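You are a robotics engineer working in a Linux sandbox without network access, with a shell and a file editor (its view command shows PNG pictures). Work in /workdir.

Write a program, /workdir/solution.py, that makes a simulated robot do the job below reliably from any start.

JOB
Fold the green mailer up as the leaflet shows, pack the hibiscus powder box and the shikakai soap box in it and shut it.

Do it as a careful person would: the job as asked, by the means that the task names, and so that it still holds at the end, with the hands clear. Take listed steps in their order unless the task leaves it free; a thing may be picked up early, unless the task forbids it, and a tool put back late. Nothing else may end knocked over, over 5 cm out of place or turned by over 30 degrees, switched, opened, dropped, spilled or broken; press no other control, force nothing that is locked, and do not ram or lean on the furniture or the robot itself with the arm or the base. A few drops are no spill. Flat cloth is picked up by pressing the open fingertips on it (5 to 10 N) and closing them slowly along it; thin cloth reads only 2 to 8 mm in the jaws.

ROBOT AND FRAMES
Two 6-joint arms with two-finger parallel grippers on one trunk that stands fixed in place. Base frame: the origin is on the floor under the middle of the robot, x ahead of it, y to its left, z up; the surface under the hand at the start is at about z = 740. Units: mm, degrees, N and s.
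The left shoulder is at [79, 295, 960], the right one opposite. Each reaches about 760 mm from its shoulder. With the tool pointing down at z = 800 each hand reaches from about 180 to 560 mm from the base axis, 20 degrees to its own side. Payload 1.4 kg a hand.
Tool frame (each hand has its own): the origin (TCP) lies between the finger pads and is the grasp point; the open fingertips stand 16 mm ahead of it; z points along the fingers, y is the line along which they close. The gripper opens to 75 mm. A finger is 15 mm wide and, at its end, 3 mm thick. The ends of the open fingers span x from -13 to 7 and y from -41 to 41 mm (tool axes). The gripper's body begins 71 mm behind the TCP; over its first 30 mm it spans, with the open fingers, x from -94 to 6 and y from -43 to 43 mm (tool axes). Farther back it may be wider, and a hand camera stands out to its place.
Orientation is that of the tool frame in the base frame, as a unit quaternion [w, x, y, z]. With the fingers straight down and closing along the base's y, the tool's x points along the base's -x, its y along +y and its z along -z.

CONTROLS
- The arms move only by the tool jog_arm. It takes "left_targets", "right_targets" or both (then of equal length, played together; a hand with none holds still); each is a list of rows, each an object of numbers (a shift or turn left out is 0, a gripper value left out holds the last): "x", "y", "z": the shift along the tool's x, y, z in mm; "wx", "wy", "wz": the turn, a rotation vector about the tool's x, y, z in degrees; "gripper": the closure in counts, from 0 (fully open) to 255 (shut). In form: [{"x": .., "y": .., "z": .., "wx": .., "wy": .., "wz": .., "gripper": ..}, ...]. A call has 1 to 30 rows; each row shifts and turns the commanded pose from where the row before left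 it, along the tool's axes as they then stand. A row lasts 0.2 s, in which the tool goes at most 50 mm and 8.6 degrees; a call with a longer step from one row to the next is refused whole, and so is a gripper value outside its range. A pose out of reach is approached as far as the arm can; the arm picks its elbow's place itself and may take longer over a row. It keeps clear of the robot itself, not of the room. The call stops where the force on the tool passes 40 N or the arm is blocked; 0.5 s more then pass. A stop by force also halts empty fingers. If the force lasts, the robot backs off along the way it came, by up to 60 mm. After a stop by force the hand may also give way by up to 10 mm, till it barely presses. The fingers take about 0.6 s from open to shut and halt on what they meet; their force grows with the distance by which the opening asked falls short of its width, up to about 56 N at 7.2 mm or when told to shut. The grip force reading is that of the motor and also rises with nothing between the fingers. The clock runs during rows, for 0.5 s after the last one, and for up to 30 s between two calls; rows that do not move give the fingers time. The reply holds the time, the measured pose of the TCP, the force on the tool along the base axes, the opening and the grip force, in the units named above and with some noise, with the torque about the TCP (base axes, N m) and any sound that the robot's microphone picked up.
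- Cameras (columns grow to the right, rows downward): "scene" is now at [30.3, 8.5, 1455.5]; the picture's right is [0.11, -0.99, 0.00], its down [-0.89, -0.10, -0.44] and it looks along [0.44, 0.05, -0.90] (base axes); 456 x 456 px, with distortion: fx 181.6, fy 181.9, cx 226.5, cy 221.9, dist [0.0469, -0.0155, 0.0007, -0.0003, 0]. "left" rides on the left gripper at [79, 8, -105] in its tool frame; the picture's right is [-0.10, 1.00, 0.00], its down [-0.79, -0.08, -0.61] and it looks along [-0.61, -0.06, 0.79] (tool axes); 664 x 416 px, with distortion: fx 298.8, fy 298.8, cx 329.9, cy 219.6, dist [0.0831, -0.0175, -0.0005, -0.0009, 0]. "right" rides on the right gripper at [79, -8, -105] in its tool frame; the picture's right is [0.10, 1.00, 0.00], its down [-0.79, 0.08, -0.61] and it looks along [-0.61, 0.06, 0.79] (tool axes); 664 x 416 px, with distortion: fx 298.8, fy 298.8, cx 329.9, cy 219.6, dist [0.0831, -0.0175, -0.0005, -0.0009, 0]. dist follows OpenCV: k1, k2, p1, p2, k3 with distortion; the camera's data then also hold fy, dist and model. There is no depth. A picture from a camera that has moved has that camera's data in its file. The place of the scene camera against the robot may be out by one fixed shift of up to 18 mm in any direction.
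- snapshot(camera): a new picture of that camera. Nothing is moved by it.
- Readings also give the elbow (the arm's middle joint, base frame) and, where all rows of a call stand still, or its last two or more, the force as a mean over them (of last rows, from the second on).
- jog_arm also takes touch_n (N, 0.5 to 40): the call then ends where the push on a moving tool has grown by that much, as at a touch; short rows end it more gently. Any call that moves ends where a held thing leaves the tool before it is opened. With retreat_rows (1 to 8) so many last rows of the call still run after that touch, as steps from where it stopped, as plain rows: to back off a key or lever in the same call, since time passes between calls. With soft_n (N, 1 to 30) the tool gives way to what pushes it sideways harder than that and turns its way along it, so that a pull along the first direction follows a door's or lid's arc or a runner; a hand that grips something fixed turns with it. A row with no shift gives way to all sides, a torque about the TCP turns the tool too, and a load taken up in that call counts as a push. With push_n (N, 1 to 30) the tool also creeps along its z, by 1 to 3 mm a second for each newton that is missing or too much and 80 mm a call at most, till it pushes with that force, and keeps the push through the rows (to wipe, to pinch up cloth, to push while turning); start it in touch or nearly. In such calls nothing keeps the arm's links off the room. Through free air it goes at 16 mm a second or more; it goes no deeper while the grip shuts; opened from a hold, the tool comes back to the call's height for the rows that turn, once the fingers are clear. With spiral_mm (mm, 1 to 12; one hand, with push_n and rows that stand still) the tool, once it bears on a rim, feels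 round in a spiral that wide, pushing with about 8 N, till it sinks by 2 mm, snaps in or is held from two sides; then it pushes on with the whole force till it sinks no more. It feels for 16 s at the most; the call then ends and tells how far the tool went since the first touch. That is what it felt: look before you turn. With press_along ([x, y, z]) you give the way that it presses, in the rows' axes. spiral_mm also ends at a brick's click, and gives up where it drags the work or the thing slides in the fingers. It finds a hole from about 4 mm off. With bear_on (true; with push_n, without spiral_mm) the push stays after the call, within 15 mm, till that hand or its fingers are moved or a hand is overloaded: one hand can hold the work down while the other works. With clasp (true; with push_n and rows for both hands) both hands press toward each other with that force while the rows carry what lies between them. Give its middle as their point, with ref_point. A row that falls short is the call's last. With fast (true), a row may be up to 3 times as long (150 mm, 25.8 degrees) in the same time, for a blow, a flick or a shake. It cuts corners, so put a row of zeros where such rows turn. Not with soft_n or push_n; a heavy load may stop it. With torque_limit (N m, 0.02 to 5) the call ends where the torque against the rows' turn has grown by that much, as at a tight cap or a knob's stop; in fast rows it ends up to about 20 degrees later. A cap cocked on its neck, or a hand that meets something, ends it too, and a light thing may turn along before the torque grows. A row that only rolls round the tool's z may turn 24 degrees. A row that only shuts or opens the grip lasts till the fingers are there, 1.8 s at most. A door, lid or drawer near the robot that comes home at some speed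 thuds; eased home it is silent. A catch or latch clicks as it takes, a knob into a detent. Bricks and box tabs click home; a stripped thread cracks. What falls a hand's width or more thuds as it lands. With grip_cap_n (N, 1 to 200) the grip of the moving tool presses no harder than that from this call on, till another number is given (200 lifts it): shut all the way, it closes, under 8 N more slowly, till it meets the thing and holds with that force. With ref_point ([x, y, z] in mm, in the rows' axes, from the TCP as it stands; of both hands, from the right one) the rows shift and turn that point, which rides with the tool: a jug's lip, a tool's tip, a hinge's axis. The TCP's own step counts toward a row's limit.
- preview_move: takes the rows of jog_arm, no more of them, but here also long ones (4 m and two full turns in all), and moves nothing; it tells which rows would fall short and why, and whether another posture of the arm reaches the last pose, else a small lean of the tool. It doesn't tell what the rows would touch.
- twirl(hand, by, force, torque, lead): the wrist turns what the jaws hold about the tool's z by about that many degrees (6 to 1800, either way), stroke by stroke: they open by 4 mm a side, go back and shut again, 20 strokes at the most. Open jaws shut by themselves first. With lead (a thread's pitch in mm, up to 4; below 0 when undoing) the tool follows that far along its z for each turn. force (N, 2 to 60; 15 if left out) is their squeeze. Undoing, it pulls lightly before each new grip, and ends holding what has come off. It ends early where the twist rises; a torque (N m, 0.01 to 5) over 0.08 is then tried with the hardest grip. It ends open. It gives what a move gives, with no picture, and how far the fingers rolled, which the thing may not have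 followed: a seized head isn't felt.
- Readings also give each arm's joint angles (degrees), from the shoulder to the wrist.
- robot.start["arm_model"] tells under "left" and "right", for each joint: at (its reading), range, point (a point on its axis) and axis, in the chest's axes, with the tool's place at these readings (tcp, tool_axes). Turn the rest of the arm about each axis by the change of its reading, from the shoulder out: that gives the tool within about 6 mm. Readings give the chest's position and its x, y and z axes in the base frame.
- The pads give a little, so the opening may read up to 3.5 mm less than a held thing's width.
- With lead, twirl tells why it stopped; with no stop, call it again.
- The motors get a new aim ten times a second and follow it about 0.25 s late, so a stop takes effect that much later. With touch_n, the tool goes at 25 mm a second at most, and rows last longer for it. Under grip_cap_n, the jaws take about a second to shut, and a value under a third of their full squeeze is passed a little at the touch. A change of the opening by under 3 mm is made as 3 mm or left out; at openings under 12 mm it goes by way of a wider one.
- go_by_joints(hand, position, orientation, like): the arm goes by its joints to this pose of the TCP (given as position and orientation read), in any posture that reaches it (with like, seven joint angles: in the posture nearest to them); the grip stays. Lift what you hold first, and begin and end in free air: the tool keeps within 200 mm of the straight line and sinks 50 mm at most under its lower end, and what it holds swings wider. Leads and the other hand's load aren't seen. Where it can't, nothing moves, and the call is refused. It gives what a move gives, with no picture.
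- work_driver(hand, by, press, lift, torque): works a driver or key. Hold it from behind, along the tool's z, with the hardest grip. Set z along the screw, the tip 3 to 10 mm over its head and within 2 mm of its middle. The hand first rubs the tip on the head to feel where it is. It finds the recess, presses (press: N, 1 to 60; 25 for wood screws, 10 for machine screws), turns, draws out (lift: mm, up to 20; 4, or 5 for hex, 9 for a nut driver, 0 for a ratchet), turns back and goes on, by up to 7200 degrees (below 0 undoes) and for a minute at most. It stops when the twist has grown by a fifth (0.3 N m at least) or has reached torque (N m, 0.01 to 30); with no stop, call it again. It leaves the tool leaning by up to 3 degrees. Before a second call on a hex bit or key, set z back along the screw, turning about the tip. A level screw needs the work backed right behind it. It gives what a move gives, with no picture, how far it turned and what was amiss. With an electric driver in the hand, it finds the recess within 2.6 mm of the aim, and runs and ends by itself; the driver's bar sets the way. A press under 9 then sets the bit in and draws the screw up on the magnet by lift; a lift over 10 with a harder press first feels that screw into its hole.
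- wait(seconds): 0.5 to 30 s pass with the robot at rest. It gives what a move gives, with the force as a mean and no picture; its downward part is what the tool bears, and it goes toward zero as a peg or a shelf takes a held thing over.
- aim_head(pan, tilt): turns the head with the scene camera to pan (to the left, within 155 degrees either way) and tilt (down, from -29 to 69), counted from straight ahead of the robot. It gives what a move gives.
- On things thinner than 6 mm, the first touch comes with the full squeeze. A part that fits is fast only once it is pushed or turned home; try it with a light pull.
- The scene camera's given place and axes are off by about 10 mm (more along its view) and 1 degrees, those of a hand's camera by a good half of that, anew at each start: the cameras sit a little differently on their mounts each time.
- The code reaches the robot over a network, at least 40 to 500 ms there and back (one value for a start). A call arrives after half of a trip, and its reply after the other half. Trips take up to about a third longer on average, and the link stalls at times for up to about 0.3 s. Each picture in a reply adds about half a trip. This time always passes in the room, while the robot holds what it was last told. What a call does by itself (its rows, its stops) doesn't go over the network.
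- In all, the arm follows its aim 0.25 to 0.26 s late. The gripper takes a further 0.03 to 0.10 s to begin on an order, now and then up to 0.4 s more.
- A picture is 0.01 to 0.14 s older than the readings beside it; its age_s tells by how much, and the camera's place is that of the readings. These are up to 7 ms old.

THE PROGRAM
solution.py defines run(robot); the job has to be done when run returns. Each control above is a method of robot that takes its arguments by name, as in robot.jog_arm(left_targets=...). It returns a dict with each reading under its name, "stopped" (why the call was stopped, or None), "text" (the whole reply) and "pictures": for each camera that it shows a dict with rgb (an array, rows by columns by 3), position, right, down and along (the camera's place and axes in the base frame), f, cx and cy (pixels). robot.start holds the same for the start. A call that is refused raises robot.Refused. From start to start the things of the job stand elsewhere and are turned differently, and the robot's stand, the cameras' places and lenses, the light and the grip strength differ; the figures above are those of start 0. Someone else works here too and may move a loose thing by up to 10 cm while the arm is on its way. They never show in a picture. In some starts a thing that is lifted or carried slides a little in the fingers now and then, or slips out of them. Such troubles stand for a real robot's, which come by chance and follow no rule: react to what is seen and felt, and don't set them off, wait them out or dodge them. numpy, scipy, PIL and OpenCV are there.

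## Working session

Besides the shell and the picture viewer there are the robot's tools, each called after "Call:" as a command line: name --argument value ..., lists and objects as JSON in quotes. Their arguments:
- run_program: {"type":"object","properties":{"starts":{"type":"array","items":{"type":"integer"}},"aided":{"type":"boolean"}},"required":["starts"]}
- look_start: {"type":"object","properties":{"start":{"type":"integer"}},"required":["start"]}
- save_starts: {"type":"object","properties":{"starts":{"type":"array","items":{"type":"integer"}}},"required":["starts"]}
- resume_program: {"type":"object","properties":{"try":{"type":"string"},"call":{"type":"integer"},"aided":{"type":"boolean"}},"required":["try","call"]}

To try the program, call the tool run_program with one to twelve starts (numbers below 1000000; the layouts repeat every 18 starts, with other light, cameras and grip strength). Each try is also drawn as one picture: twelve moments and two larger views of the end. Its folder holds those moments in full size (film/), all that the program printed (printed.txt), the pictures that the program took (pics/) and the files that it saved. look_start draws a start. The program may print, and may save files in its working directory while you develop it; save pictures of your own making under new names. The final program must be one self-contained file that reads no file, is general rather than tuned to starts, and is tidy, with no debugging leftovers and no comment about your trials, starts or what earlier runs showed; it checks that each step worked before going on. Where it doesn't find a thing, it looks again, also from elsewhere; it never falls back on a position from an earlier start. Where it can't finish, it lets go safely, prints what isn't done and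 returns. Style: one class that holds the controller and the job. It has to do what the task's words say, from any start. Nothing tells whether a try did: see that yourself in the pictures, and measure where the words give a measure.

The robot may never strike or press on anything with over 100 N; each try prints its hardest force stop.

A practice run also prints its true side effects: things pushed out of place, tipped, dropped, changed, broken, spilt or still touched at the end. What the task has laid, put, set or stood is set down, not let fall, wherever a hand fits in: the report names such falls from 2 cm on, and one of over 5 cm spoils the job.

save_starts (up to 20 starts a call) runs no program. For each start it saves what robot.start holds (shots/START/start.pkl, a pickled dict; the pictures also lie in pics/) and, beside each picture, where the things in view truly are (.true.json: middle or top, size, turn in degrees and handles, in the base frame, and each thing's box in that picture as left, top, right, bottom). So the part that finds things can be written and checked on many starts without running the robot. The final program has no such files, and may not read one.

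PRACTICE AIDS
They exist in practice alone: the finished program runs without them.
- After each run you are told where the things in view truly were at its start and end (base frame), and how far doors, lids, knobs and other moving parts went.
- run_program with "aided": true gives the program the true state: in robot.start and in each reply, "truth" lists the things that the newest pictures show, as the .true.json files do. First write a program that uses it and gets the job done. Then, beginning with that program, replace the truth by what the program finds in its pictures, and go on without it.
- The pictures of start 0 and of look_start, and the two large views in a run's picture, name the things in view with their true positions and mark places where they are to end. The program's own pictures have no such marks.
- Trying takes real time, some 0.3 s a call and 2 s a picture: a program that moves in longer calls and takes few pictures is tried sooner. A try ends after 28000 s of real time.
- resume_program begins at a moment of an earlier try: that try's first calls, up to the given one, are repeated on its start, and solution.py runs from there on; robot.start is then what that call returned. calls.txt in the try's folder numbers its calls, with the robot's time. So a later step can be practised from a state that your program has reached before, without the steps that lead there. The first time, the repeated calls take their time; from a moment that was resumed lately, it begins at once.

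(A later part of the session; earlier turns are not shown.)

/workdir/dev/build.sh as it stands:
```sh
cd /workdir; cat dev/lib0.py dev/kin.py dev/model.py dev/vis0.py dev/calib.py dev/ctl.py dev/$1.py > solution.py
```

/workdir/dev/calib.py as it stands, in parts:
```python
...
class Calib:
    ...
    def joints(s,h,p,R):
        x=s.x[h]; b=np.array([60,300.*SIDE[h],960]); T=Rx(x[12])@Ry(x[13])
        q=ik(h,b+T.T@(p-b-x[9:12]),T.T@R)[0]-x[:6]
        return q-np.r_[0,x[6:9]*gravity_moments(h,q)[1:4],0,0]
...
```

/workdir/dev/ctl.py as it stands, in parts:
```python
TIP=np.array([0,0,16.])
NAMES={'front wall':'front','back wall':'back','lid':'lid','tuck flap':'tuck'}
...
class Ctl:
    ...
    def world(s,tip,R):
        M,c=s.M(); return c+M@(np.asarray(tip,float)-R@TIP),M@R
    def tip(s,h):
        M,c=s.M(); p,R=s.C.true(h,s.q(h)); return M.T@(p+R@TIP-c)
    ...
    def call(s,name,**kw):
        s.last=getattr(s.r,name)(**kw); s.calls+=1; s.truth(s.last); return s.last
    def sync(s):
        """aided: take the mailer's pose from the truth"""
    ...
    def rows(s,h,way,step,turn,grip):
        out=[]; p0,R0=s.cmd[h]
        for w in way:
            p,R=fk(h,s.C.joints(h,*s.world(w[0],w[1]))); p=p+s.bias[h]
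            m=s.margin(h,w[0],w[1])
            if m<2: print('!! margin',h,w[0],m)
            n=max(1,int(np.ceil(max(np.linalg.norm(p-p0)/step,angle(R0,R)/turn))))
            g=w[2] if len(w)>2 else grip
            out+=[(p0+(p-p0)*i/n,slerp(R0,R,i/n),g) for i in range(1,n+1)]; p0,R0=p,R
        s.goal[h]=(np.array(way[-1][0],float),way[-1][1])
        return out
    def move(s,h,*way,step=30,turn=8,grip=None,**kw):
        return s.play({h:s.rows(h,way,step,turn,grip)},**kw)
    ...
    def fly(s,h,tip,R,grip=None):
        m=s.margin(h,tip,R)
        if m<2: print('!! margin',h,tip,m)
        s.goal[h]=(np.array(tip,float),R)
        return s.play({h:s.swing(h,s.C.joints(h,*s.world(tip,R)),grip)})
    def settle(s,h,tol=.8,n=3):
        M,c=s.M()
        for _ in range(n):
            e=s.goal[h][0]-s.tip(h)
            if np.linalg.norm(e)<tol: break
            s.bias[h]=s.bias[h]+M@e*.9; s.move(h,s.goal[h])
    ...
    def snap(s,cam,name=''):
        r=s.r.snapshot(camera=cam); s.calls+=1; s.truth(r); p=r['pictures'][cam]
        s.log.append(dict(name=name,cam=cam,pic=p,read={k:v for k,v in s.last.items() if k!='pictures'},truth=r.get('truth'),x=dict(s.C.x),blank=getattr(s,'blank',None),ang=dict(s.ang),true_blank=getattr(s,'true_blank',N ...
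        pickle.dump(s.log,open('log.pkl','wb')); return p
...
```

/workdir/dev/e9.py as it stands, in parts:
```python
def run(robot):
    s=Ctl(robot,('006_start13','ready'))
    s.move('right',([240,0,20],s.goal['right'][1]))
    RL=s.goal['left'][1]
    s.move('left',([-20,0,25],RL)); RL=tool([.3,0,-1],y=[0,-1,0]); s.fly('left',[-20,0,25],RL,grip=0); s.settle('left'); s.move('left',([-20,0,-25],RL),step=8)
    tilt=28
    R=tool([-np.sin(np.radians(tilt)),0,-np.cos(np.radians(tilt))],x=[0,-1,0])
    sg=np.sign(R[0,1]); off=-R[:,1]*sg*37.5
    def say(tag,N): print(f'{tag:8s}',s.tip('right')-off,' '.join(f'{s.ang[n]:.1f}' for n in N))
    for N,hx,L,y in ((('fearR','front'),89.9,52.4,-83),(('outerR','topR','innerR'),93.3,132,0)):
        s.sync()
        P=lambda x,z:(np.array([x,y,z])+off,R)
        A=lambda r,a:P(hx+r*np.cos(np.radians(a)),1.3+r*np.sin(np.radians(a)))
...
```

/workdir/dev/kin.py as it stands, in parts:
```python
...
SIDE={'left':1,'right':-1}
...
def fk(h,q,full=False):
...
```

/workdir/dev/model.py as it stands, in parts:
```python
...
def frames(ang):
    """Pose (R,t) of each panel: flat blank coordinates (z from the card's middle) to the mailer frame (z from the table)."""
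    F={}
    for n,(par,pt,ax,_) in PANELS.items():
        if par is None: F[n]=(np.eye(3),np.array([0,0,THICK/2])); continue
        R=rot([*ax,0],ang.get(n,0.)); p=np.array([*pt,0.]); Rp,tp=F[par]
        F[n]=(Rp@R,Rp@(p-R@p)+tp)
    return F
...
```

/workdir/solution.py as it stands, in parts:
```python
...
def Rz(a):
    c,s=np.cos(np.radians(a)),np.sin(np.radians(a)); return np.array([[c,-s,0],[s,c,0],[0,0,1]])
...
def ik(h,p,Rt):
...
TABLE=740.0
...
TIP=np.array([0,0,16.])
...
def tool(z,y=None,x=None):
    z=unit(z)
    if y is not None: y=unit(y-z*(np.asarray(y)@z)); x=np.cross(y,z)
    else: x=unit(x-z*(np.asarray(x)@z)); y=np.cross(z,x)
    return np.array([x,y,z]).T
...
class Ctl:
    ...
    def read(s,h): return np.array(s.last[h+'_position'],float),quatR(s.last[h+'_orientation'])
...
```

View /workdir/runs/012_start13/pics/000_scene.png

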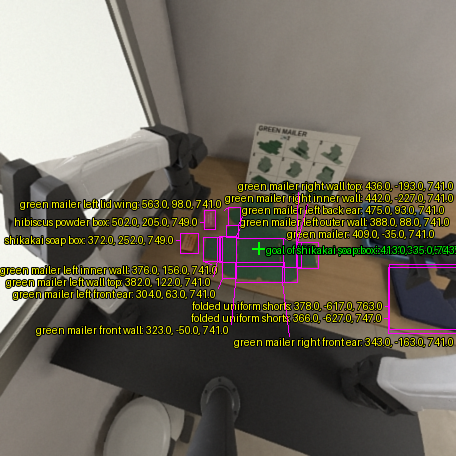

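View /workdir/runs/011_start13/film.png

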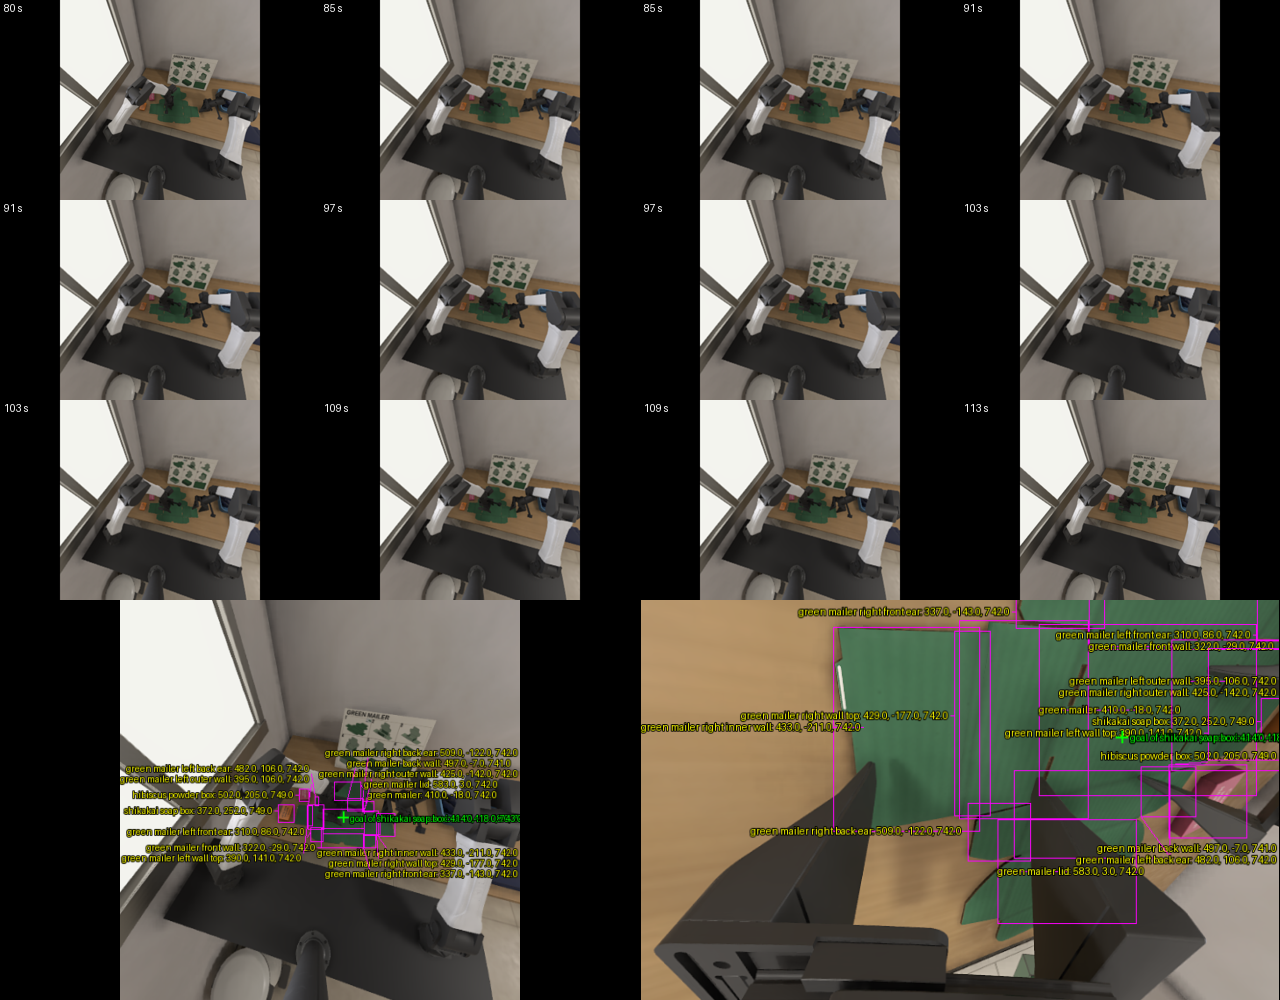

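```bash
cd /workdir; sed -i 's/RL=tool(\[.3,0,-1\],y=\[0,-1,0\])/RL=tool([.3,0,-1],y=[0,1,0])/' dev/e9.py; sh dev/build.sh e9; cat > /tmp/t.py <<'E'
exec(open('/workdir/solution.py').read())
S=pickle.load(open('/workdir/runs/006_start13/state_ready.pkl','rb'))
M=Rz(S['blank'][2]);c=np.array([*S['blank'][:2],TABLE])
for y in (1,-1):
    R=tool([.3,0,-1],y=[0,y,0]); print(ik('left',c+M@(np.array([-20,0,0])-R@TIP),M@R))
E
python3 /tmp/t.py
```

```text
(array([ 41.6,  50.9,  83.1,  32.8,  79.7, -37.4]), np.float64(45.780305799478725))
(array([ 34. ,  43.6, 104.6,  20.1,  78. , 135.1]), np.float64(-17.05124899152449))
```

Call:
resume_program --try "006_start13" --call 57 --aided true

```text
start 13: the program ran to its end; ended at 208 s after 44 calls; force stops 0; side effects: hair mailer is still touched; picture: runs/013_start13/film.png
truly, at the start (base frame, mm): green mailer middle [409.0, -35.0, 741.0], turned -80.0 degrees; hibiscus powder box middle [502.0, 205.0, 749.0], turned 17.0 degrees; green mailer inside top [413.0, -35.0, 743.0], turned -80.0 degrees; shikakai soap box middle [372.0, 252.0, 749.0], turned -177.0 degrees; green mailer left inner wall middle [376.0, 156.0, 741.0], turned to 0.0 degrees (shut 90.0, open 0.0); green mailer left wall top middle [382.0, 122.0, 741.0], turned to 0.0 degrees (shut 90.0, open 0.0); green mailer left outer wall middle [388.0, 88.0, 741.0], turned to -0.0 degrees (shut 90.0, open 0.0); green mailer left front ear middle [304.0, 63.0, 741.0], turned to -0.0 degrees (shut 90.0, open 0.0); folded uniform shorts middle [378.0, -617.0, 763.0], turned -90.0 degrees; green mailer left back ear middle [475.0, 93.0, 741.0], turned to 0.0 degrees (shut 90.0, open 0.0); folded uniform shorts middle [366.0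, -627.0, 747.0], turned -91.0 degrees; green mailer right inner wall middle [442.0, -227.0, 741.0], turned to 0.0 degrees (shut 90.0, open 0.0); green mailer left lid wing middle [563.0, 98.0, 741.0], turned to 0.0 degrees (shut 90.0, open 0.0); green mailer front wall middle [323.0, -50.0, 741.0], turned to 0.0 degrees (shut 90.0, open 0.0); green mailer right front ear middle [343.0, -163.0, 741.0], turned to -0.0 degrees (shut 90.0, open 0.0); green mailer right wall top middle [436.0, -193.0, 741.0], turned to 0.0 degrees (shut 90.0, open 0.0)
truly, at the end (base frame, mm): green mailer middle [414.0, -27.0, 741.0], turned -82.0 degrees; hibiscus powder box middle [502.0, 205.0, 749.0], turned 17.0 degrees; green mailer inside top [418.0, -26.0, 743.0], turned -82.0 degrees; shikakai soap box middle [372.0, 252.0, 749.0], turned -177.0 degrees; green mailer right outer wall middle [431.0, -151.0, 741.0], turned to 0.0 degrees (shut 90.0, open 0.0); green mailer back wall middle [501.0, -14.0, 741.0], turned to -0.0 degrees (shut 90.0, open 0.0); green mailer front wall middle [327.0, -39.0, 742.0], turned to 0.1 degrees (shut 90.0, open 0.0); green mailer right wall top middle [436.0, -185.0, 742.0], turned to -0.0 degrees (shut 90.0, open 0.0); green mailer left outer wall middle [396.0, 97.0, 742.0], turned to 0.0 degrees (shut 90.0, open 0.0); green mailer right front ear middle [344.0, -153.0, 743.0], turned to 2.8 degrees (shut 90.0, open 0.0); green mailer right back ear middle [515.0, -128.0, 742.0], turned to -0.0 degrees (shut 90.0, open 0.0); green mailer left back ear middle [483.0, 99.0, 742.0], turned to 0.0 degrees (shut 90.0, open 0.0); green mailer right inner wall middle [441.0, -219.0, 742.0], turned to 0.2 degrees (shut 90.0, open 0.0); green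 mailer left front ear middle [312.0, 75.0, 742.0], turned to 0.0 degrees (shut 90.0, open 0.0); green mailer left wall top middle [391.0, 132.0, 742.0], turned to -0.0 degrees (shut 90.0, open 0.0); green mailer left inner wall middle [386.0, 165.0, 742.0], turned to -0.0 degrees (shut 90.0, open 0.0)
truly, parts that move: green mailer left inner wall turns from 90 (shut) to 0 (open) degrees: 0 at the start, 0 to 0 on the way, -0 at the end; green mailer left wall top turns from 90 (shut) to 0 (open) degrees: 0 at the start, 0 to 0 on the way, -0 at the end; green mailer left outer wall turns from 90 (shut) to 0 (open) degrees: -0 at the start, -0 to -0 on the way, 0 at the end; green mailer left front ear turns from 90 (shut) to 0 (open) degrees: -0 at the start, -0 to -0 on the way, 0 at the end; green mailer left back ear turns from 90 (shut) to 0 (open) degrees: 0 at the start, 0 to 0 on the way, 0 at the end; green mailer right inner wall turns from 90 (shut) to 0 (open) degrees: 0 at the start, 0 to 2.8 on the way, 0.2 at the end; green mailer left lid wing turns from 90 (shut) to 0 (open) degrees: 0 at the start, 0 to 0 on the way, 0 at the end; green mailer front wall turns from 90 (shut) to 0 (open) degrees: 0 at the start, 0 to 0.2 on the way, 0.1 at the end
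up       [137.8 -82.3  11.8] 14.4 0.0
55       [133.7 -82.9  12.9] 17.9 0.0
 back    [123.7 -82.4   2.9] 0.0 0.0
at70     [110.1 -84.6  23. ] 2.7 0.0
 back    [122.8 -82.4   5.5] 2.7 0.0
at90     [110.3 -85.2  23.5] 2.7 0.0
 back    [121.5 -82.4   4.5] 2.7 0.0
at110    [107.5 -85.6  22.5] 2.7 0.0
 back    [123.1 -83.3   5.1] 2.7 0.0
at130    [105.  -85.8  22. ] 2.8 0.0
 back    [122.  -83.3   5.7] 2.8 0.0
at170    [ 94.7 -79.6   8.9] 2.9 0.2
 back    [122.  -82.3   5. ] 1.9 0.2
 wait    [122.1 -82.5   4.9] 1.6 0.2
up       [221.4   1.9  13.1] 3.1 3.0 2.8
25       [185.    0.2  40.5] 0.0 0.0 0.2
40       [134.1   1.4  33.9] 0.0 0.0 0.2
at60     [121.8  -1.   37.2] 0.0 0.0 0.2
 back    [143.2   1.7   9.7] 0.0 0.0 0.2
   >> right hand out of reach, approached as far as the arm can: row 9 (row 9: the arm would meet the other arm; short by 3.0 mm and 0.0 degrees)
at90     [119.3  -0.1  37.3] 0.0 0.0 0.2
   >> right hand out of reach, approached as far as the arm can: row 1 (row 1: the arm would meet the other arm; short by 7.0 mm and 0.0 degrees)
 back    [119.3  -0.1  37.4] 0.0 0.0 0.2
   >> right hand out of reach, approached as far as the arm can: row 7 (row 7: the arm would meet the other arm; short by 4.0 mm and 0.0 degrees)
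at110    [119.9  -0.8  42.9] 0.0 0.0 0.2
   >> right hand out of reach, approached as far as the arm can: row 1 (row 1: the arm would meet the other arm; short by 8.0 mm and 0.0 degrees)
 back    [119.9  -0.8  42.9] 0.0 0.0 0.2
   >> right hand out of reach, approached as far as the arm can: row 7 (row 7: the arm would meet the other arm; short by 4.0 mm and 0.0 degrees)
at130    [119.6  -0.1  45. ] 0.0 0.0 0.2
   >> right hand out of reach, approached as far as the arm can: row 1 (row 1: the arm would meet the other arm; short by 8.0 mm and 0.0 degrees)
 back    [119.6  -0.1  45. ] 0.0 0.0 0.2
 wait    [119.5   0.3  45.7] 0.0 -0.0 0.2
```

```bash
cd /workdir; cat > /tmp/t.py <<'E'
exec(open('/workdir/dev/lib0.py').read()); exec(open('/workdir/dev/kin.py').read())
np.set_printoptions(precision=2,suppress=True)
D=pickle.load(open('runs/010_start13/mech.pkl','rb')); print(len(D))
def jac(h,q):
    p,R,pts,ax=fk(h,q,True); piv=pts+[pts[4]]
    return np.array([np.r_[np.cross(ax[j],p-piv[j])/1000,ax[j]] for j in range(6)]).T
for h in SIDE:
    E=[];T=[]
    for d in D:
        qc,q,F,M=d[h]; E.append(qc-q); T.append(-jac(h,q).T@np.r_[F,M])
    E=np.array(E);T=np.array(T)
    for j in range(6):
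        A=np.c_[E[:,j],np.ones(len(E))]; k=np.linalg.lstsq(A,T[:,j],rcond=None)[0]
        print(h,j,'k Nm/rad %.1f off %.2f res %.2f'%(k[0]*57.3,k[1],np.std(A@k-T[:,j])),'e range',E[:,j].min().round(2),E[:,j].max().round(2),'T',T[:,j].min().round(2),T[:,j].max().round(2))
E
python3 /tmp/t.py; cat dev/e8.py
```

```text
154
left 0 k Nm/rad 42.2 off 0.55 res 0.24 e range 0.38 1.11 T 0.19 1.9
left 1 k Nm/rad -33.6 off 6.18 res 0.37 e range 3.34 3.79 T 1.69 4.99
left 2 k Nm/rad 85.8 off 0.33 res 0.26 e range 0.32 0.8 T -0.17 2.07
left 3 k Nm/rad 15.5 off 0.26 res 0.13 e range -4.2 -2.67 T -1.18 -0.2
left 4 k Nm/rad 3.1 off 0.29 res 0.09 e range 0.97 1.98 T 0.14 0.64
left 5 k Nm/rad 5.6 off -0.01 res 0.03 e range 0.13 0.38 T -0.07 0.1
right 0 k Nm/rad 56.1 off 0.10 res 0.28 e range -0.61 1.95 T -0.49 2.51
right 1 k Nm/rad 30.7 off -0.02 res 0.40 e range -0.98 1.51 T -0.87 2.02
right 2 k Nm/rad 4.2 off 0.09 res 0.49 e range -2.41 0.61 T -1.68 1.23
right 3 k Nm/rad 8.6 off -0.10 res 0.33 e range -1.96 2.43 T -1.03 0.95
right 4 k Nm/rad 11.2 off 0.03 res 0.14 e range -9.26 0.39 T -1.09 0.26
right 5 k Nm/rad 8.0 off 0.02 res 0.05 e range -0.82 1.9 T -0.13 0.31
def run(robot):
    s=Ctl(robot,('006_start13','ready'))
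    RL=s.goal['left'][1]
    s.move('left',([-20,0,-28],RL))
    s.move('right',([240,0,20],s.goal['right'][1]))
    for N,hx,L,y in ((('fearR',),89.9,52.4,-83),(('outerR','topR','innerR'),93.3,132,0)):
      for tilt in (4,12,22,35):
        for push in (8,16):
            R=tool([-np.sin(np.radians(tilt)),0,-np.cos(np.radians(tilt))],x=[0,-1,0])
            sg=np.sign(R[0,1]); off=-R[:,1]*sg*37.5
            P=lambda x,z:(np.array([hx+L+x,y,z])+off,R)
            pad=lambda:s.tip('right')-off-[hx+L,y,0]
            def H():
                F=frames(s.ang)[N[-1]]; return (F[0]@[hx+L,y,0]+F[1])[2]-1.35
            s.sync()
            s.move('right',P(4,12),grip=0); s.settle('right')
            s.move('right',P(4,-3),step=5); a=pad()
            s.move('right',P(-push,-1),step=4); b=pad(); h0=H()
            s.move('right',P(-push,12),step=2); c=pad(); h1=H()
            s.move('right',P(-push-3,24),step=2); d=pad(); h2=H()
            s.move('right',P(8,26),step=8); h3=H()
            print(N[0],tilt,push,a,b,c,d,'H %.1f %.1f %.1f rest %.1f'%(h0,h1,h2,h3))
            if h3>.3: s.move('right',P(8,40),P(-8,40),P(-8,-6),P(-8,20),step=15)
    pickle.dump(s.mech,open('mech.pkl','wb'))
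```

```bash
cd /workdir; cat > dev/e10.py <<'E'
def run(robot):
    s=Ctl(robot,('006_start13','ready'))
    s.move('right',([240,0,20],s.goal['right'][1]))
    RL=s.goal['left'][1]
    s.move('left',([-20,0,25],RL)); RL=tool([.3,0,-1],y=[0,1,0]); s.fly('left',[-130,-15,25],RL,grip=0); s.settle('left'); s.move('left',([-130,-15,-22],RL),step=8)
    tilt=28
    R=tool([-np.sin(np.radians(tilt)),0,-np.cos(np.radians(tilt))],x=[0,-1,0])
    sg=np.sign(R[0,1]); off=-R[:,1]*sg*37.5
    def say(tag,N): print(f'{tag:8s}',s.tip('right')-off,' '.join(f'{s.ang[n]:.1f}' for n in N),s.true_blank)
    for N,hx,L,y in ((('fearR','front'),89.9,52.4,-83),(('outerR','topR','innerR'),93.3,132,0)):
        s.sync()
        P=lambda x,z:(np.array([x,y,z])+off,R)
        A=lambda r,a:P(hx+r*np.cos(np.radians(a)),1.3+r*np.sin(np.radians(a)))
        s.move('right',P(hx+L+10,70),P(hx+L+4,12),grip=0); s.settle('right')
        s.move('right',P(hx+L+4,-3),step=5)
        s.move('right',P(hx+L-17,-1),step=4)
        s.move('right',P(hx+L-17,12),P(hx+L-19,24),step=2); say('up',N)
        if s.ang[N[0]]<2: continue
        if L<100:
            s.move('right',P(hx+L-24,36),A(46,60),step=3); say('60',N)
            for a in (70,90,110,130,150):
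                s.move('right',*[A(40,b) for b in range(60 if a==70 else 30,a+1,10)],step=8); say(f'at{a}',N)
                s.move('right',*[A(40,b) for b in range(a,9,-10)],step=8); say(' back',N)
            s.call('wait',seconds=20); say(' wait',N); s.snap('right')
            s.move('right',P(160,20))
        else:
            s.move('right',A(116,20),A(116,30),step=3); say('30',N)
            s.move('right',A(116,45),step=3); say('45',N)
            s.move('right',A(112,60),step=3); say('60',N)
            s.move('right',A(100,65),step=3); say('65',N)
            s.move('right',A(50,60),step=4); say('in',N); s.snap('right')
            for a in (60,90,110,130):
                s.move('right',*[A(50,b) for b in range(60 if a==60 else 30,a+1,10)],step=8); say(f'at{a}',N)
                s.move('right',*[A(50,b) for b in range(a,9,-10)],step=8); say(' back',N)
            s.call('wait',seconds=20); say(' wait',N);s.snap('right')
E
sh dev/build.sh e10
```

```text
(no output)
```

Call:
resume_program --try "006_start13" --call 57 --aided true

```text
start 13: the program ran to its end; ended at 114 s after 21 calls; force stops 0; side effects: hair mailer left side is still touched; picture: runs/014_start13/film.png
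truly, at the start (base frame, mm): green mailer middle [409.0, -35.0, 741.0], turned -80.0 degrees; hibiscus powder box middle [502.0, 205.0, 749.0], turned 17.0 degrees; green mailer inside top [413.0, -35.0, 743.0], turned -80.0 degrees; shikakai soap box middle [372.0, 252.0, 749.0], turned -177.0 degrees; green mailer left inner wall middle [376.0, 156.0, 741.0], turned to 0.0 degrees (shut 90.0, open 0.0); green mailer left wall top middle [382.0, 122.0, 741.0], turned to 0.0 degrees (shut 90.0, open 0.0); green mailer left outer wall middle [388.0, 88.0, 741.0], turned to -0.0 degrees (shut 90.0, open 0.0); green mailer left front ear middle [304.0, 63.0, 741.0], turned to -0.0 degrees (shut 90.0, open 0.0); folded uniform shorts middle [378.0, -617.0, 763.0], turned -90.0 degrees; green mailer left back ear middle [475.0, 93.0, 741.0], turned to 0.0 degrees (shut 90.0, open 0.0); folded uniform shorts middle [366.0, -627.0, 747.0], turned -91.0 degrees; green mailer right inner wall middle [442.0, -227.0, 741.0], turned to 0.0 degrees (shut 90.0, open 0.0); green mailer left lid wing middle [563.0, 98.0, 741.0], turned to 0.0 degrees (shut 90.0, open 0.0); green mailer front wall middle [323.0, -50.0, 741.0], turned to 0.0 degrees (shut 90.0, open 0.0); green mailer right front ear middle [343.0, -163.0, 741.0], turned to -0.0 degrees (shut 90.0, open 0.0); green mailer right wall top middle [436.0, -193.0, 741.0], turned to 0.0 degrees (shut 90.0, open 0.0)
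truly, at the end (base frame, mm): green mailer middle [410.0, -37.0, 741.0], turned -80.0 degrees; hibiscus powder box middle [502.0, 205.0, 749.0], turned 17.0 degrees; green mailer inside top [414.0, -36.0, 743.0], turned -80.0 degrees; shikakai soap box middle [372.0, 252.0, 749.0], turned -177.0 degrees; green mailer left outer wall middle [389.0, 86.0, 741.0], turned to -0.0 degrees (shut 90.0, open 0.0); green mailer left wall top middle [383.0, 121.0, 741.0], turned to 0.4 degrees (shut 90.0, open 0.0); green mailer right inner wall middle [444.0, -228.0, 743.0], turned to 1.1 degrees (shut 90.0, open 0.0); green mailer right wall top middle [438.0, -194.0, 742.0], turned to 1.0 degrees (shut 90.0, open 0.0); green mailer left inner wall middle [377.0, 154.0, 742.0], turned to -0.0 degrees (shut 90.0, open 0.0); green mailer right outer wall middle [432.0, -160.0, 742.0], turned to 0.1 degrees (shut 90.0, open 0.0); green mailer left front ear middle [305.0, 61.0, 742.0], turned to 0.7 degrees (shut 90.0, open 0.0); green mailer left back ear middle [476.0, 91.0, 742.0], turned to 0.7 degrees (shut 90.0, open 0.0); green mailer right front ear middle [345.0, -165.0, 742.0], turned to -0.0 degrees (shut 90.0, open 0.0); green mailer right back ear middle [515.0, -135.0, 742.0], turned to 0.0 degrees (shut 90.0, open 0.0); green mailer front wall middle [324.0, -52.0, 742.0], turned to 0.0 degrees (shut 90.0, open 0.0); green mailer back wall middle [497.0, -22.0, 742.0], turned to -0.0 degrees (shut 90.0, open 0.0)
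truly, parts that move: green mailer left inner wall turns from 90 (shut) to 0 (open) degrees: 0 at the start, 0 to 0 on the way, -0 at the end; green mailer left wall top turns from 90 (shut) to 0 (open) degrees: 0 at the start, 0 to 0.4 on the way, 0.4 at the end; green mailer left outer wall turns from 90 (shut) to 0 (open) degrees: -0 at the start, -0 to -0 on the way, -0 at the end; green mailer left front ear turns from 90 (shut) to 0 (open) degrees: -0 at the start, -0 to 0.7 on the way, 0.7 at the end; green mailer left back ear turns from 90 (shut) to 0 (open) degrees: 0 at the start, 0 to 0.7 on the way, 0.7 at the end; green mailer right inner wall turns from 90 (shut) to 0 (open) degrees: 0 at the start, 0 to 1.1 on the way, 1.1 at the end; green mailer left lid wing turns from 90 (shut) to 0 (open) degrees: 0 at the start, 0 to 0 on the way, 0 at the end; green mailer front wall turns from 90 (shut) to 0 (open) degrees: 0 at the start, 0 to 0 on the way, 0 at the end
up       [129.5 -85.2  15.7] -0.0 0.0 (410.0, -37.0, 742.0, -80.0, 0)
up       [211.2  -0.8  17.4] 0.1 1.0 1.1 (410.0, -37.0, 742.0, -80.0, 0)
```

```bash
cd /workdir; cat runs/010_start13/printed.txt; head -3 runs/013_start13/printed.txt; cat dev/e7.py | head -40; cat runs/009_start13/printed.txt | head -50
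```

```text
fearR 4 8 [2.1 2.5 2. ] [-7.6  1.   1.8] [-7.4  1.   9.9] [-8.4  0.4 23.1] H 0.4 0.4 0.4 rest 0.4
fearR 4 16 [ 1.8  3.1 -0.8] [-1.3  1.8 -1. ] [-1.5  1.9  5.6] [-14.7   1.7  19.1] H 1.8 7.7 0.3 rest 0.3
fearR 12 8 [3.6 1.3 1.3] [-0.7  0.2  0. ] [-3.6  0.1  9.6] [-7.   0.7 22.3] H 0.3 2.5 2.5 rest 2.5
fearR 12 16 [ 3.2  2.6 -0.5] [-1.5  0.6 -2.5] [-1.9  0.9  3.3] [-4.5  0.8 15.1] H 0.0 5.1 17.1 rest 3.0
fearR 22 8 [ 4.9 -0.1  0.7] [-1.  -2.1  0.5] [-1.1 -1.9  8.8] [-7.1 -2.2 22.6] H 2.1 9.5 4.0 rest 4.0
fearR 22 16 [ 4.2 -0.2  0.3] [ 1.7 -0.5 -1.9] [-2.1 -1.2  1.3] [-4.4 -1.3 13.9] H 2.7 4.2 16.4 rest 3.9
fearR 35 8 [2.9 2.3 1.2] [0.9 3.  0.2] [-2.6  0.7  5.1] [-5.2  0.5 16.4] H 3.7 8.1 19.4 rest 4.8
fearR 35 16 [3.5 1.4 1.1] [-1.3  2.3 -0.4] [-4.7  0.3  5.4] [-8.3 -0.2 16.6] H 4.3 10.5 21.6 rest 6.8
outerR 4 8 [ 3.1  2.2 -0.5] [-1.2  0.6 -1.6] [-1.1  0.5  6.1] [-5.9  0.8 18.8] H -0.0 6.7 2.8 rest 2.8
outerR 4 16 [ 2.9  1.9 -0.5] [-2.7  0.3 -0.4] [-2.5  0.4  6.6] [-4.7  0.3 18.7] H 1.3 8.3 20.6 rest 1.3
outerR 12 8 [3.2 3.5 2.9] [-5.9  1.6  3.4] [-5.7 -0.1 10.8] [-8.5  0.5 23.3] H -0.0 -0.0 -0.0 rest -0.0
outerR 12 16 [ 3.2  0.2 -0.6] [-2.6 -0.5 -1.5] [-2.5 -0.6  4.5] [-4.2 -0.6 16.2] H 0.7 6.2 18.2 rest 1.5
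outerR 22 8 [4.7 1.4 1.3] [-1.5  0.   0.3] [-2.  -1.1  8.1] [-7.1 -1.1 21.1] H -0.1 2.8 2.8 rest 2.8
outerR 22 16 [4.5 0.9 0.1] [-2.7 -0.7 -1. ] [-2.9 -0.6  4.9] [-4.2 -0.7 17.1] H 0.0 5.3 18.1 rest 1.7
outerR 35 8 [4.7 1.1 0.8] [1.4 1.8 0.7] [-3.5 -1.3  6.1] [-7.5 -1.6 17.6] H -0.1 -0.1 -0.1 rest -0.1
outerR 35 16 [4.3 0.3 0.7] [-1.   2.2 -0.8] [-3.   1.4  1.2] [-4.2  0.9 11.7] H -0.1 1.0 11.8 rest 2.4
up       [137.8 -82.3  11.8] 14.4 0.0
55       [133.7 -82.9  12.9] 17.9 0.0
 back    [123.7 -82.4   2.9] 0.0 0.0
def run(robot):
    s=Ctl(robot,('006_start13','ready'))
    RL=s.goal['left'][1]
    s.move('left',([-20,0,-22],RL))
    s.move('right',([240,0,20],s.goal['right'][1]))
    s.blank[:2]=411,-38.3
    tilt=35
    R=tool([-np.sin(np.radians(tilt)),0,-np.cos(np.radians(tilt))],x=[0,-1,0])
    sg=np.sign(R[0,1]); off=-R[:,1]*sg*37.5
    def say(tag,N): print(f'{tag:8s} goal',s.goal['right'][0]-off,'pad',s.tip('right')-off,' '.join(f'{n}={s.ang[n]:.1f}' for n in N))
    for N,hx,L,y in ((('fearR','front'),89.9,52.4,-83),(('outerR','topR','innerR'),93.3,132,0)):
        P=lambda x,z:(np.array([x,y,z])+off,R)
        A=lambda r,a:P(hx+r*np.cos(np.radians(a)),1.3+r*np.sin(np.radians(a)))
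        s.move('right',P(hx+L+10,60),P(hx+L+10,20),grip=0); s.settle('right'); s.snap('right')
        s.move('right',P(hx+L+9,-6),step=8); say('down',N)
        s.move('right',P(hx+L-14,-4),step=5); say('in',N); s.snap('right')
        s.move('right',P(hx+L-14,12),step=3); say('up',N)
        s.move('right',P(hx+L-14,22),step=3); say('up',N); s.snap('right')
        if s.ang[N[0]]<2: continue
        if L<100:
            s.move('right',A(36,40),step=4); say('40',N)
            for a in (40,70,100,130,170):
                s.move('right',*[A(34,b) for b in range(20,a+1,10)],step=8); say(f'at{a}',N)
                s.move('right',*[A(34,b) for b in range(a,9,-10)],step=8); say('  back',N)
            s.call('wait',seconds=20); say('  wait',N); s.snap('right')
        else:
            s.move('right',A(118,15),A(110,25),step=4); say('25',N)
            s.move('right',A(70,35),A(50,40),step=4); say('40',N); s.snap('right')
            for a in (60,90,110):
                s.move('right',*[A(50,b) for b in range(40,a+1,10)],step=8); say(f'at{a}',N)
                s.move('right',*[A(50,b) for b in range(a,9,-10)],step=8); say('  back',N)
            s.snap('right')
        s.move('right',P(240,20))
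down     goal [151.3 -83.   -6. ] pad [151.8 -81.6   0.7] fearR=0.0 front=0.0
in       goal [128.3 -83.   -4. ] pad [148.4 -80.4  -0.6] fearR=0.0 front=0.0
up       goal [128.3 -83.   12. ] pad [136.7 -82.2   4.9] fearR=0.6 front=0.0
up       goal [128.3 -83.   22. ] pad [135.5 -83.4  14.9] fearR=0.6 front=0.0
down     goal [234.3   0.   -6. ] pad [234.7   1.3   0.7] outerR=0.0 topR=-0.0 innerR=0.0
in       goal [211.3   0.   -4. ] pad [224.4   3.8  -0.3] outerR=0.0 topR=-0.0 innerR=0.0
up       goal [211.3   0.   12. ] pad [221.9   2.3   3.4] outerR=1.0 topR=0.1 innerR=0.0
up       goal [211.3   0.   22. ] pad [213.6  -2.3  13.3] outerR=0.6 topR=0.5 innerR=0.4
```

```bash
cd /workdir; python3 - <<'E'
s=open('dev/ctl.py').read()
s=s.replace('''            p,R=fk(h,s.C.joints(h,*s.world(w[0],w[1]))); p=p+s.bias[h]
''','''            o=w[2] if len(w)>2 else {}
            q=s.C.joints(h,*s.world(w[0],w[1]))
            if 'F' in o:
                M,c=s.M(); p,R,pts,ax=fk(h,q,True); at=p+R@TIP+M@o.get('at',np.zeros(3))
                q=q+np.degrees([np.cross(a,at-b)@(M@o['F'])/1000 for a,b in zip(ax,pts+pts[4:])]/KP)
            p,R=fk(h,q); p=p+s.bias[h]
''').replace("g=w[2] if len(w)>2 else grip","g=o.get('g',grip)").replace("TIP=np.array([0,0,16.])","TIP=np.array([0,0,16.]); KP=np.array([80,80,80,10,10,10.])")
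open('dev/ctl.py','w').write(s)
E
cat > dev/e11.py <<'E'
def run(robot):
    s=Ctl(robot,('006_start13','ready'))
    s.move('right',([240,0,20],s.goal['right'][1]))
    RL=s.goal['left'][1]
    s.move('left',([-20,0,25],RL)); RL=tool([.2,0,-1],y=[0,1,0]); s.fly('left',[-60,0,15],RL,grip=0); s.settle('left'); s.move('left',([-60,0,2],RL),([-60,0,2],RL,dict(F=[0,0,-12])),step=8)
    N,hx,L,y=('outerR','topR','innerR'),93.3,132,0
    for rep in range(2):
      for tilt in (6,15,28):
        for Fn in (3,5):
            R=tool([-np.sin(np.radians(tilt)),0,-np.cos(np.radians(tilt))],x=[0,-1,0])
            sg=np.sign(R[0,1]); off=-R[:,1]*sg*37.5
            P=lambda x,z,fx=0,fz=0:(np.array([hx+L+x,y,z])+off,R,dict(F=np.array([-fx,0,-fz]),at=-off))
            pad=lambda:s.tip('right')-off-[hx+L,y,0]
            def H():
                F=frames(s.ang)[N[-1]]; return (F[0]@[hx+L,y,0]+F[1])[2]-1.35
            s.sync()
            s.move('right',P(4,10),grip=0); s.settle('right')
            s.move('right',P(4,0,0,2),step=5); a=pad()
            s.move('right',P(0,0,Fn,1.5),step=5); b=pad(); h0=H()
            s.move('right',P(0,6,Fn,0),step=2); c=pad(); h1=H()
            s.move('right',P(-2,18,Fn*.8,-.3),step=3); d=pad(); h2=H()
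            s.move('right',P(8,22),step=8); h3=H()
            print(tilt,Fn,a,b,c,d,'H %.1f %.1f %.1f rest %.1f'%(h0,h1,h2,h3),s.blank)
            if h3>.3: s.move('right',P(8,30),P(-8,30),P(-8,2,0,2),P(-8,20),step=15)
E
sh dev/build.sh e11
```

```text
(no output)
```

Call:
resume_program --try "006_start13" --call 57 --aided true

```text
start 13: the program ran to its end; ended at 255 s after 123 calls; force stops 0; side effects: hair mailer is still touched; picture: runs/015_start13/film.png
truly, at the start (base frame, mm): green mailer middle [409.0, -35.0, 741.0], turned -80.0 degrees; hibiscus powder box middle [502.0, 205.0, 749.0], turned 17.0 degrees; green mailer inside top [413.0, -35.0, 743.0], turned -80.0 degrees; shikakai soap box middle [372.0, 252.0, 749.0], turned -177.0 degrees; green mailer left inner wall middle [376.0, 156.0, 741.0], turned to 0.0 degrees (shut 90.0, open 0.0); green mailer left wall top middle [382.0, 122.0, 741.0], turned to 0.0 degrees (shut 90.0, open 0.0); green mailer left outer wall middle [388.0, 88.0, 741.0], turned to -0.0 degrees (shut 90.0, open 0.0); green mailer left front ear middle [304.0, 63.0, 741.0], turned to -0.0 degrees (shut 90.0, open 0.0); folded uniform shorts middle [378.0, -617.0, 763.0], turned -90.0 degrees; green mailer left back ear middle [475.0, 93.0, 741.0], turned to 0.0 degrees (shut 90.0, open 0.0); folded uniform shorts middle [366.0, -627.0, 747.0], turned -91.0 degrees; green mailer right inner wall middle [442.0, -227.0, 741.0], turned to 0.0 degrees (shut 90.0, open 0.0); green mailer left lid wing middle [563.0, 98.0, 741.0], turned to 0.0 degrees (shut 90.0, open 0.0); green mailer front wall middle [323.0, -50.0, 741.0], turned to 0.0 degrees (shut 90.0, open 0.0); green mailer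 right front ear middle [343.0, -163.0, 741.0], turned to -0.0 degrees (shut 90.0, open 0.0); green mailer right wall top middle [436.0, -193.0, 741.0], turned to 0.0 degrees (shut 90.0, open 0.0)
truly, at the end (base frame, mm): green mailer middle [410.0, -36.0, 741.0], turned -80.0 degrees; hibiscus powder box middle [502.0, 205.0, 749.0], turned 17.0 degrees; green mailer inside top [414.0, -35.0, 743.0], turned -80.0 degrees; shikakai soap box middle [372.0, 252.0, 749.0], turned -177.0 degrees; green mailer right inner wall middle [443.0, -227.0, 742.0], turned to 0.0 degrees (shut 90.0, open 0.0); green mailer right wall top middle [437.0, -193.0, 742.0], turned to -0.0 degrees (shut 90.0, open 0.0); green mailer left outer wall middle [389.0, 88.0, 742.0], turned to 0.0 degrees (shut 90.0, open 0.0); green mailer right outer wall middle [431.0, -159.0, 742.0], turned to 0.0 degrees (shut 90.0, open 0.0); green mailer left wall top middle [383.0, 122.0, 742.0], turned to -0.0 degrees (shut 90.0, open 0.0); green mailer left back ear middle [476.0, 92.0, 741.0], turned to 0.0 degrees (shut 90.0, open 0.0); green mailer left front ear middle [305.0, 63.0, 742.0], turned to 0.0 degrees (shut 90.0, open 0.0); green mailer front wall middle [323.0, -51.0, 742.0], turned to 0.1 degrees (shut 90.0, open 0.0); green mailer back wall middle [497.0, -21.0, 741.0], turned to 0.0 degrees (shut 90.0, open 0.0); green mailer right front ear middle [344.0, -164.0, 742.0], turned to -0.0 degrees (shut 90.0, open 0.0); green mailer right back ear middle [515.0, -134.0, 742.0], turned to -0.0 degrees (shut 90.0, open 0.0); green mailer left inner wall middle [377.0, 156.0, 742.0], turned to -0.0 degrees (shut 90.0, open 0.0)
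truly, parts that move: green mailer left inner wall turns from 90 (shut) to 0 (open) degrees: 0 at the start, 0 to 0 on the way, -0 at the end; green mailer left wall top turns from 90 (shut) to 0 (open) degrees: 0 at the start, 0 to 0 on the way, -0 at the end; green mailer left outer wall turns from 90 (shut) to 0 (open) degrees: -0 at the start, -0 to -0 on the way, 0 at the end; green mailer left front ear turns from 90 (shut) to 0 (open) degrees: -0 at the start, -0 to -0 on the way, 0 at the end; green mailer left back ear turns from 90 (shut) to 0 (open) degrees: 0 at the start, 0 to 0 on the way, 0 at the end; green mailer right inner wall turns from 90 (shut) to 0 (open) degrees: 0 at the start, 0 to 2.5 on the way, 0 at the end; green mailer left lid wing turns from 90 (shut) to 0 (open) degrees: 0 at the start, 0 to 0 on the way, 0 at the end; green mailer front wall turns from 90 (shut) to 0 (open) degrees: 0 at the start, 0 to 0.1 on the way, 0.1 at the end
6 3 [5.2 2.6 3. ] [-1.8  2.3  1.2] [-2.   1.3  5.3] [-2.6  2.3 17.9] H 0.0 3.6 17.2 rest 2.1 [410.  -36.8 -80.1]
6 5 [ 4.2 -0.4 -0.8] [-3.1 -0.9  0. ] [-3.2 -0.7  2. ] [-3.6 -1.6 12.7] H 1.9 3.6 14.0 rest 2.3 [410.  -36.8 -80.1]
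15 3 [ 3.5 -0.7 -0.6] [-2.2 -0.8  0.8] [-2.2 -0.8  2.7] [-2.6 -1.2 12.3] H -0.0 1.8 11.6 rest 2.9 [410.  -36.7 -80.1]
15 5 [ 4.9  0.1 -0.6] [-3.   0.3  1.2] [-2.7 -0.6  2.1] [-2.8 -0.5 15.5] H 0.0 0.7 13.9 rest 2.3 [410.  -36.6 -80.1]
28 3 [ 4.6 -1.7  0.2] [-2.1 -1.9  1.6] [-2.3 -2.4  2.8] [-11.3  -2.8  15.9] H 0.0 0.7 3.4 rest 3.4 [410.  -36.3 -80.1]
28 5 [6.9 0.5 0.1] [-2.1 -0.   1.8] [-2.6 -0.3  3.2] [-15.9  -5.2  15.9] H 0.0 0.9 3.7 rest 3.7 [410.  -36.3 -80.1]
6 3 [4.  2.7 3.5] [-4.7  1.9  3.2] [-11.4  -0.4   6.1] [-12.1   0.9  20.5] H -0.0 -0.0 -0.0 rest -0.0 [410.  -36.3 -80.1]
6 5 [ 3.9  2.2 -0.4] [-2.7  1.4 -0.1] [-2.9  1.6  0.9] [-2.9  1.2 12.7] H -0.0 0.2 12.1 rest 2.7 [410.  -36.3 -80.1]
15 3 [ 3.7 -1.8 -0.4] [-1.9 -1.9  0.2] [-2.2 -2.4  1.8] [-2.6 -2.5 13.3] H -0.1 0.8 12.5 rest 2.5 [410.  -36.2 -80.1]
15 5 [ 4.7  1.2 -0.4] [-2.8  1.4  0.8] [-2.9  0.3  1.5] [-2.9  0.2 13.1] H 0.0 0.0 11.8 rest 2.6 [410.  -36.1 -80.1]
28 3 [ 3.7 -0.7  0.3] [-2.1 -1.5  1.8] [-2.2 -1.5  2.2] [-10.9  -1.4  14.5] H -0.1 -0.1 3.3 rest 3.3 [410.  -36.  -80.1]
28 5 [ 4.4 -2.   0.3] [-3.  -3.2  1.3] [-3.  -2.9  2.5] [-2.6 -3.1 11.4] H 0.1 0.1 9.0 rest 3.8 [410.  -35.9 -80.1]
```

```bash
cd /workdir; cat > dev/e12.py <<'E'
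def run(robot):
    s=Ctl(robot,('006_start13','ready'))
    s.move('right',([240,0,20],s.goal['right'][1]))
    RL=s.goal['left'][1]
    s.move('left',([-20,0,25],RL)); RL=tool([.3,0,-1],y=[0,1,0]); s.fly('left',[-85,0,15],RL,grip=0); s.settle('left'); s.move('left',([-85,0,2],RL),([-85,0,2],RL,dict(F=[0,0,-12])),step=8)
    tilt=12
    R=tool([-np.sin(np.radians(tilt)),0,-np.cos(np.radians(tilt))],x=[0,-1,0])
    sg=np.sign(R[0,1]); off=-R[:,1]*sg*37.5
    def say(tag,N): print(f'{tag:8s}',s.tip('right')-off,' '.join(f'{s.ang[n]:.1f}' for n in N))
    for N,hx,L,y in ((('fearR','front'),89.9,52.4,-83),(('outerR','topR','innerR'),93.3,132,0)):
        s.sync()
        P=lambda x,z,fx=0,fz=0:(np.array([x,y,z])+off,R,dict(F=np.array([-fx,0,-fz]),at=-off))
        def A(r,a,fr=0):
            c,n=np.cos(np.radians(a)),np.sin(np.radians(a)); return P(hx+r*c,1.3+r*n,fr*c,fr*n)
        s.move('right',P(hx+L+10,70),P(hx+L+4,10),grip=0); s.settle('right')
        s.move('right',P(hx+L+4,0,0,3.5),step=5)
        s.move('right',P(hx+L,0,4.5,1.5),step=5)
        s.move('right',P(hx+L,6,4.5,0),P(hx+L-2,18,3.5,-.3),step=3); say('up',N)
        if s.ang[N[0]]<2: continue
        if L<100:
            s.move('right',A(L-2,30,2.5),A(L-2,40,2),step=3); say('40',N)
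            s.move('right',A(L-2,55,1.5),A(L-4,70,1),step=3); say('70',N)
            s.move('right',A(L+8,60),A(L+8,40),A(L+8,10),step=5); say('rel',N)
            s.move('right',A(42,5),step=5); say('under',N)
            for a in (70,90,110,130,150):
                s.move('right',*[A(40,b) for b in range(10,a+1,10)],step=8); say(f'at{a}',N)
                s.move('right',*[A(40,b) for b in range(a,9,-10)],step=8); say(' back',N)
            s.call('wait',seconds=20); say(' wait',N); s.snap('right')
            s.move('right',P(160,20))
        else:
            for a in (15,25,35,45,60):
                s.move('right',A(L-3,a-5,1.5),A(L-3,a,1.5),step=4); say(f'{a}',N)
            s.move('right',A(L+15,55),A(L+15,30),A(L+15,10),step=6); say('rel',N); s.snap('right')
            s.move('right',A(50,8),step=8); say('under',N)
            for a in (60,90,110,130):
                s.move('right',*[A(50,b) for b in range(10,a+1,10)],step=8); say(f'at{a}',N)
                s.move('right',*[A(50,b) for b in range(a,9,-10)],step=8); say(' back',N)
            s.call('wait',seconds=20); say(' wait',N);s.snap('right')
E
sh dev/build.sh e12
```

```text
(no output)
```

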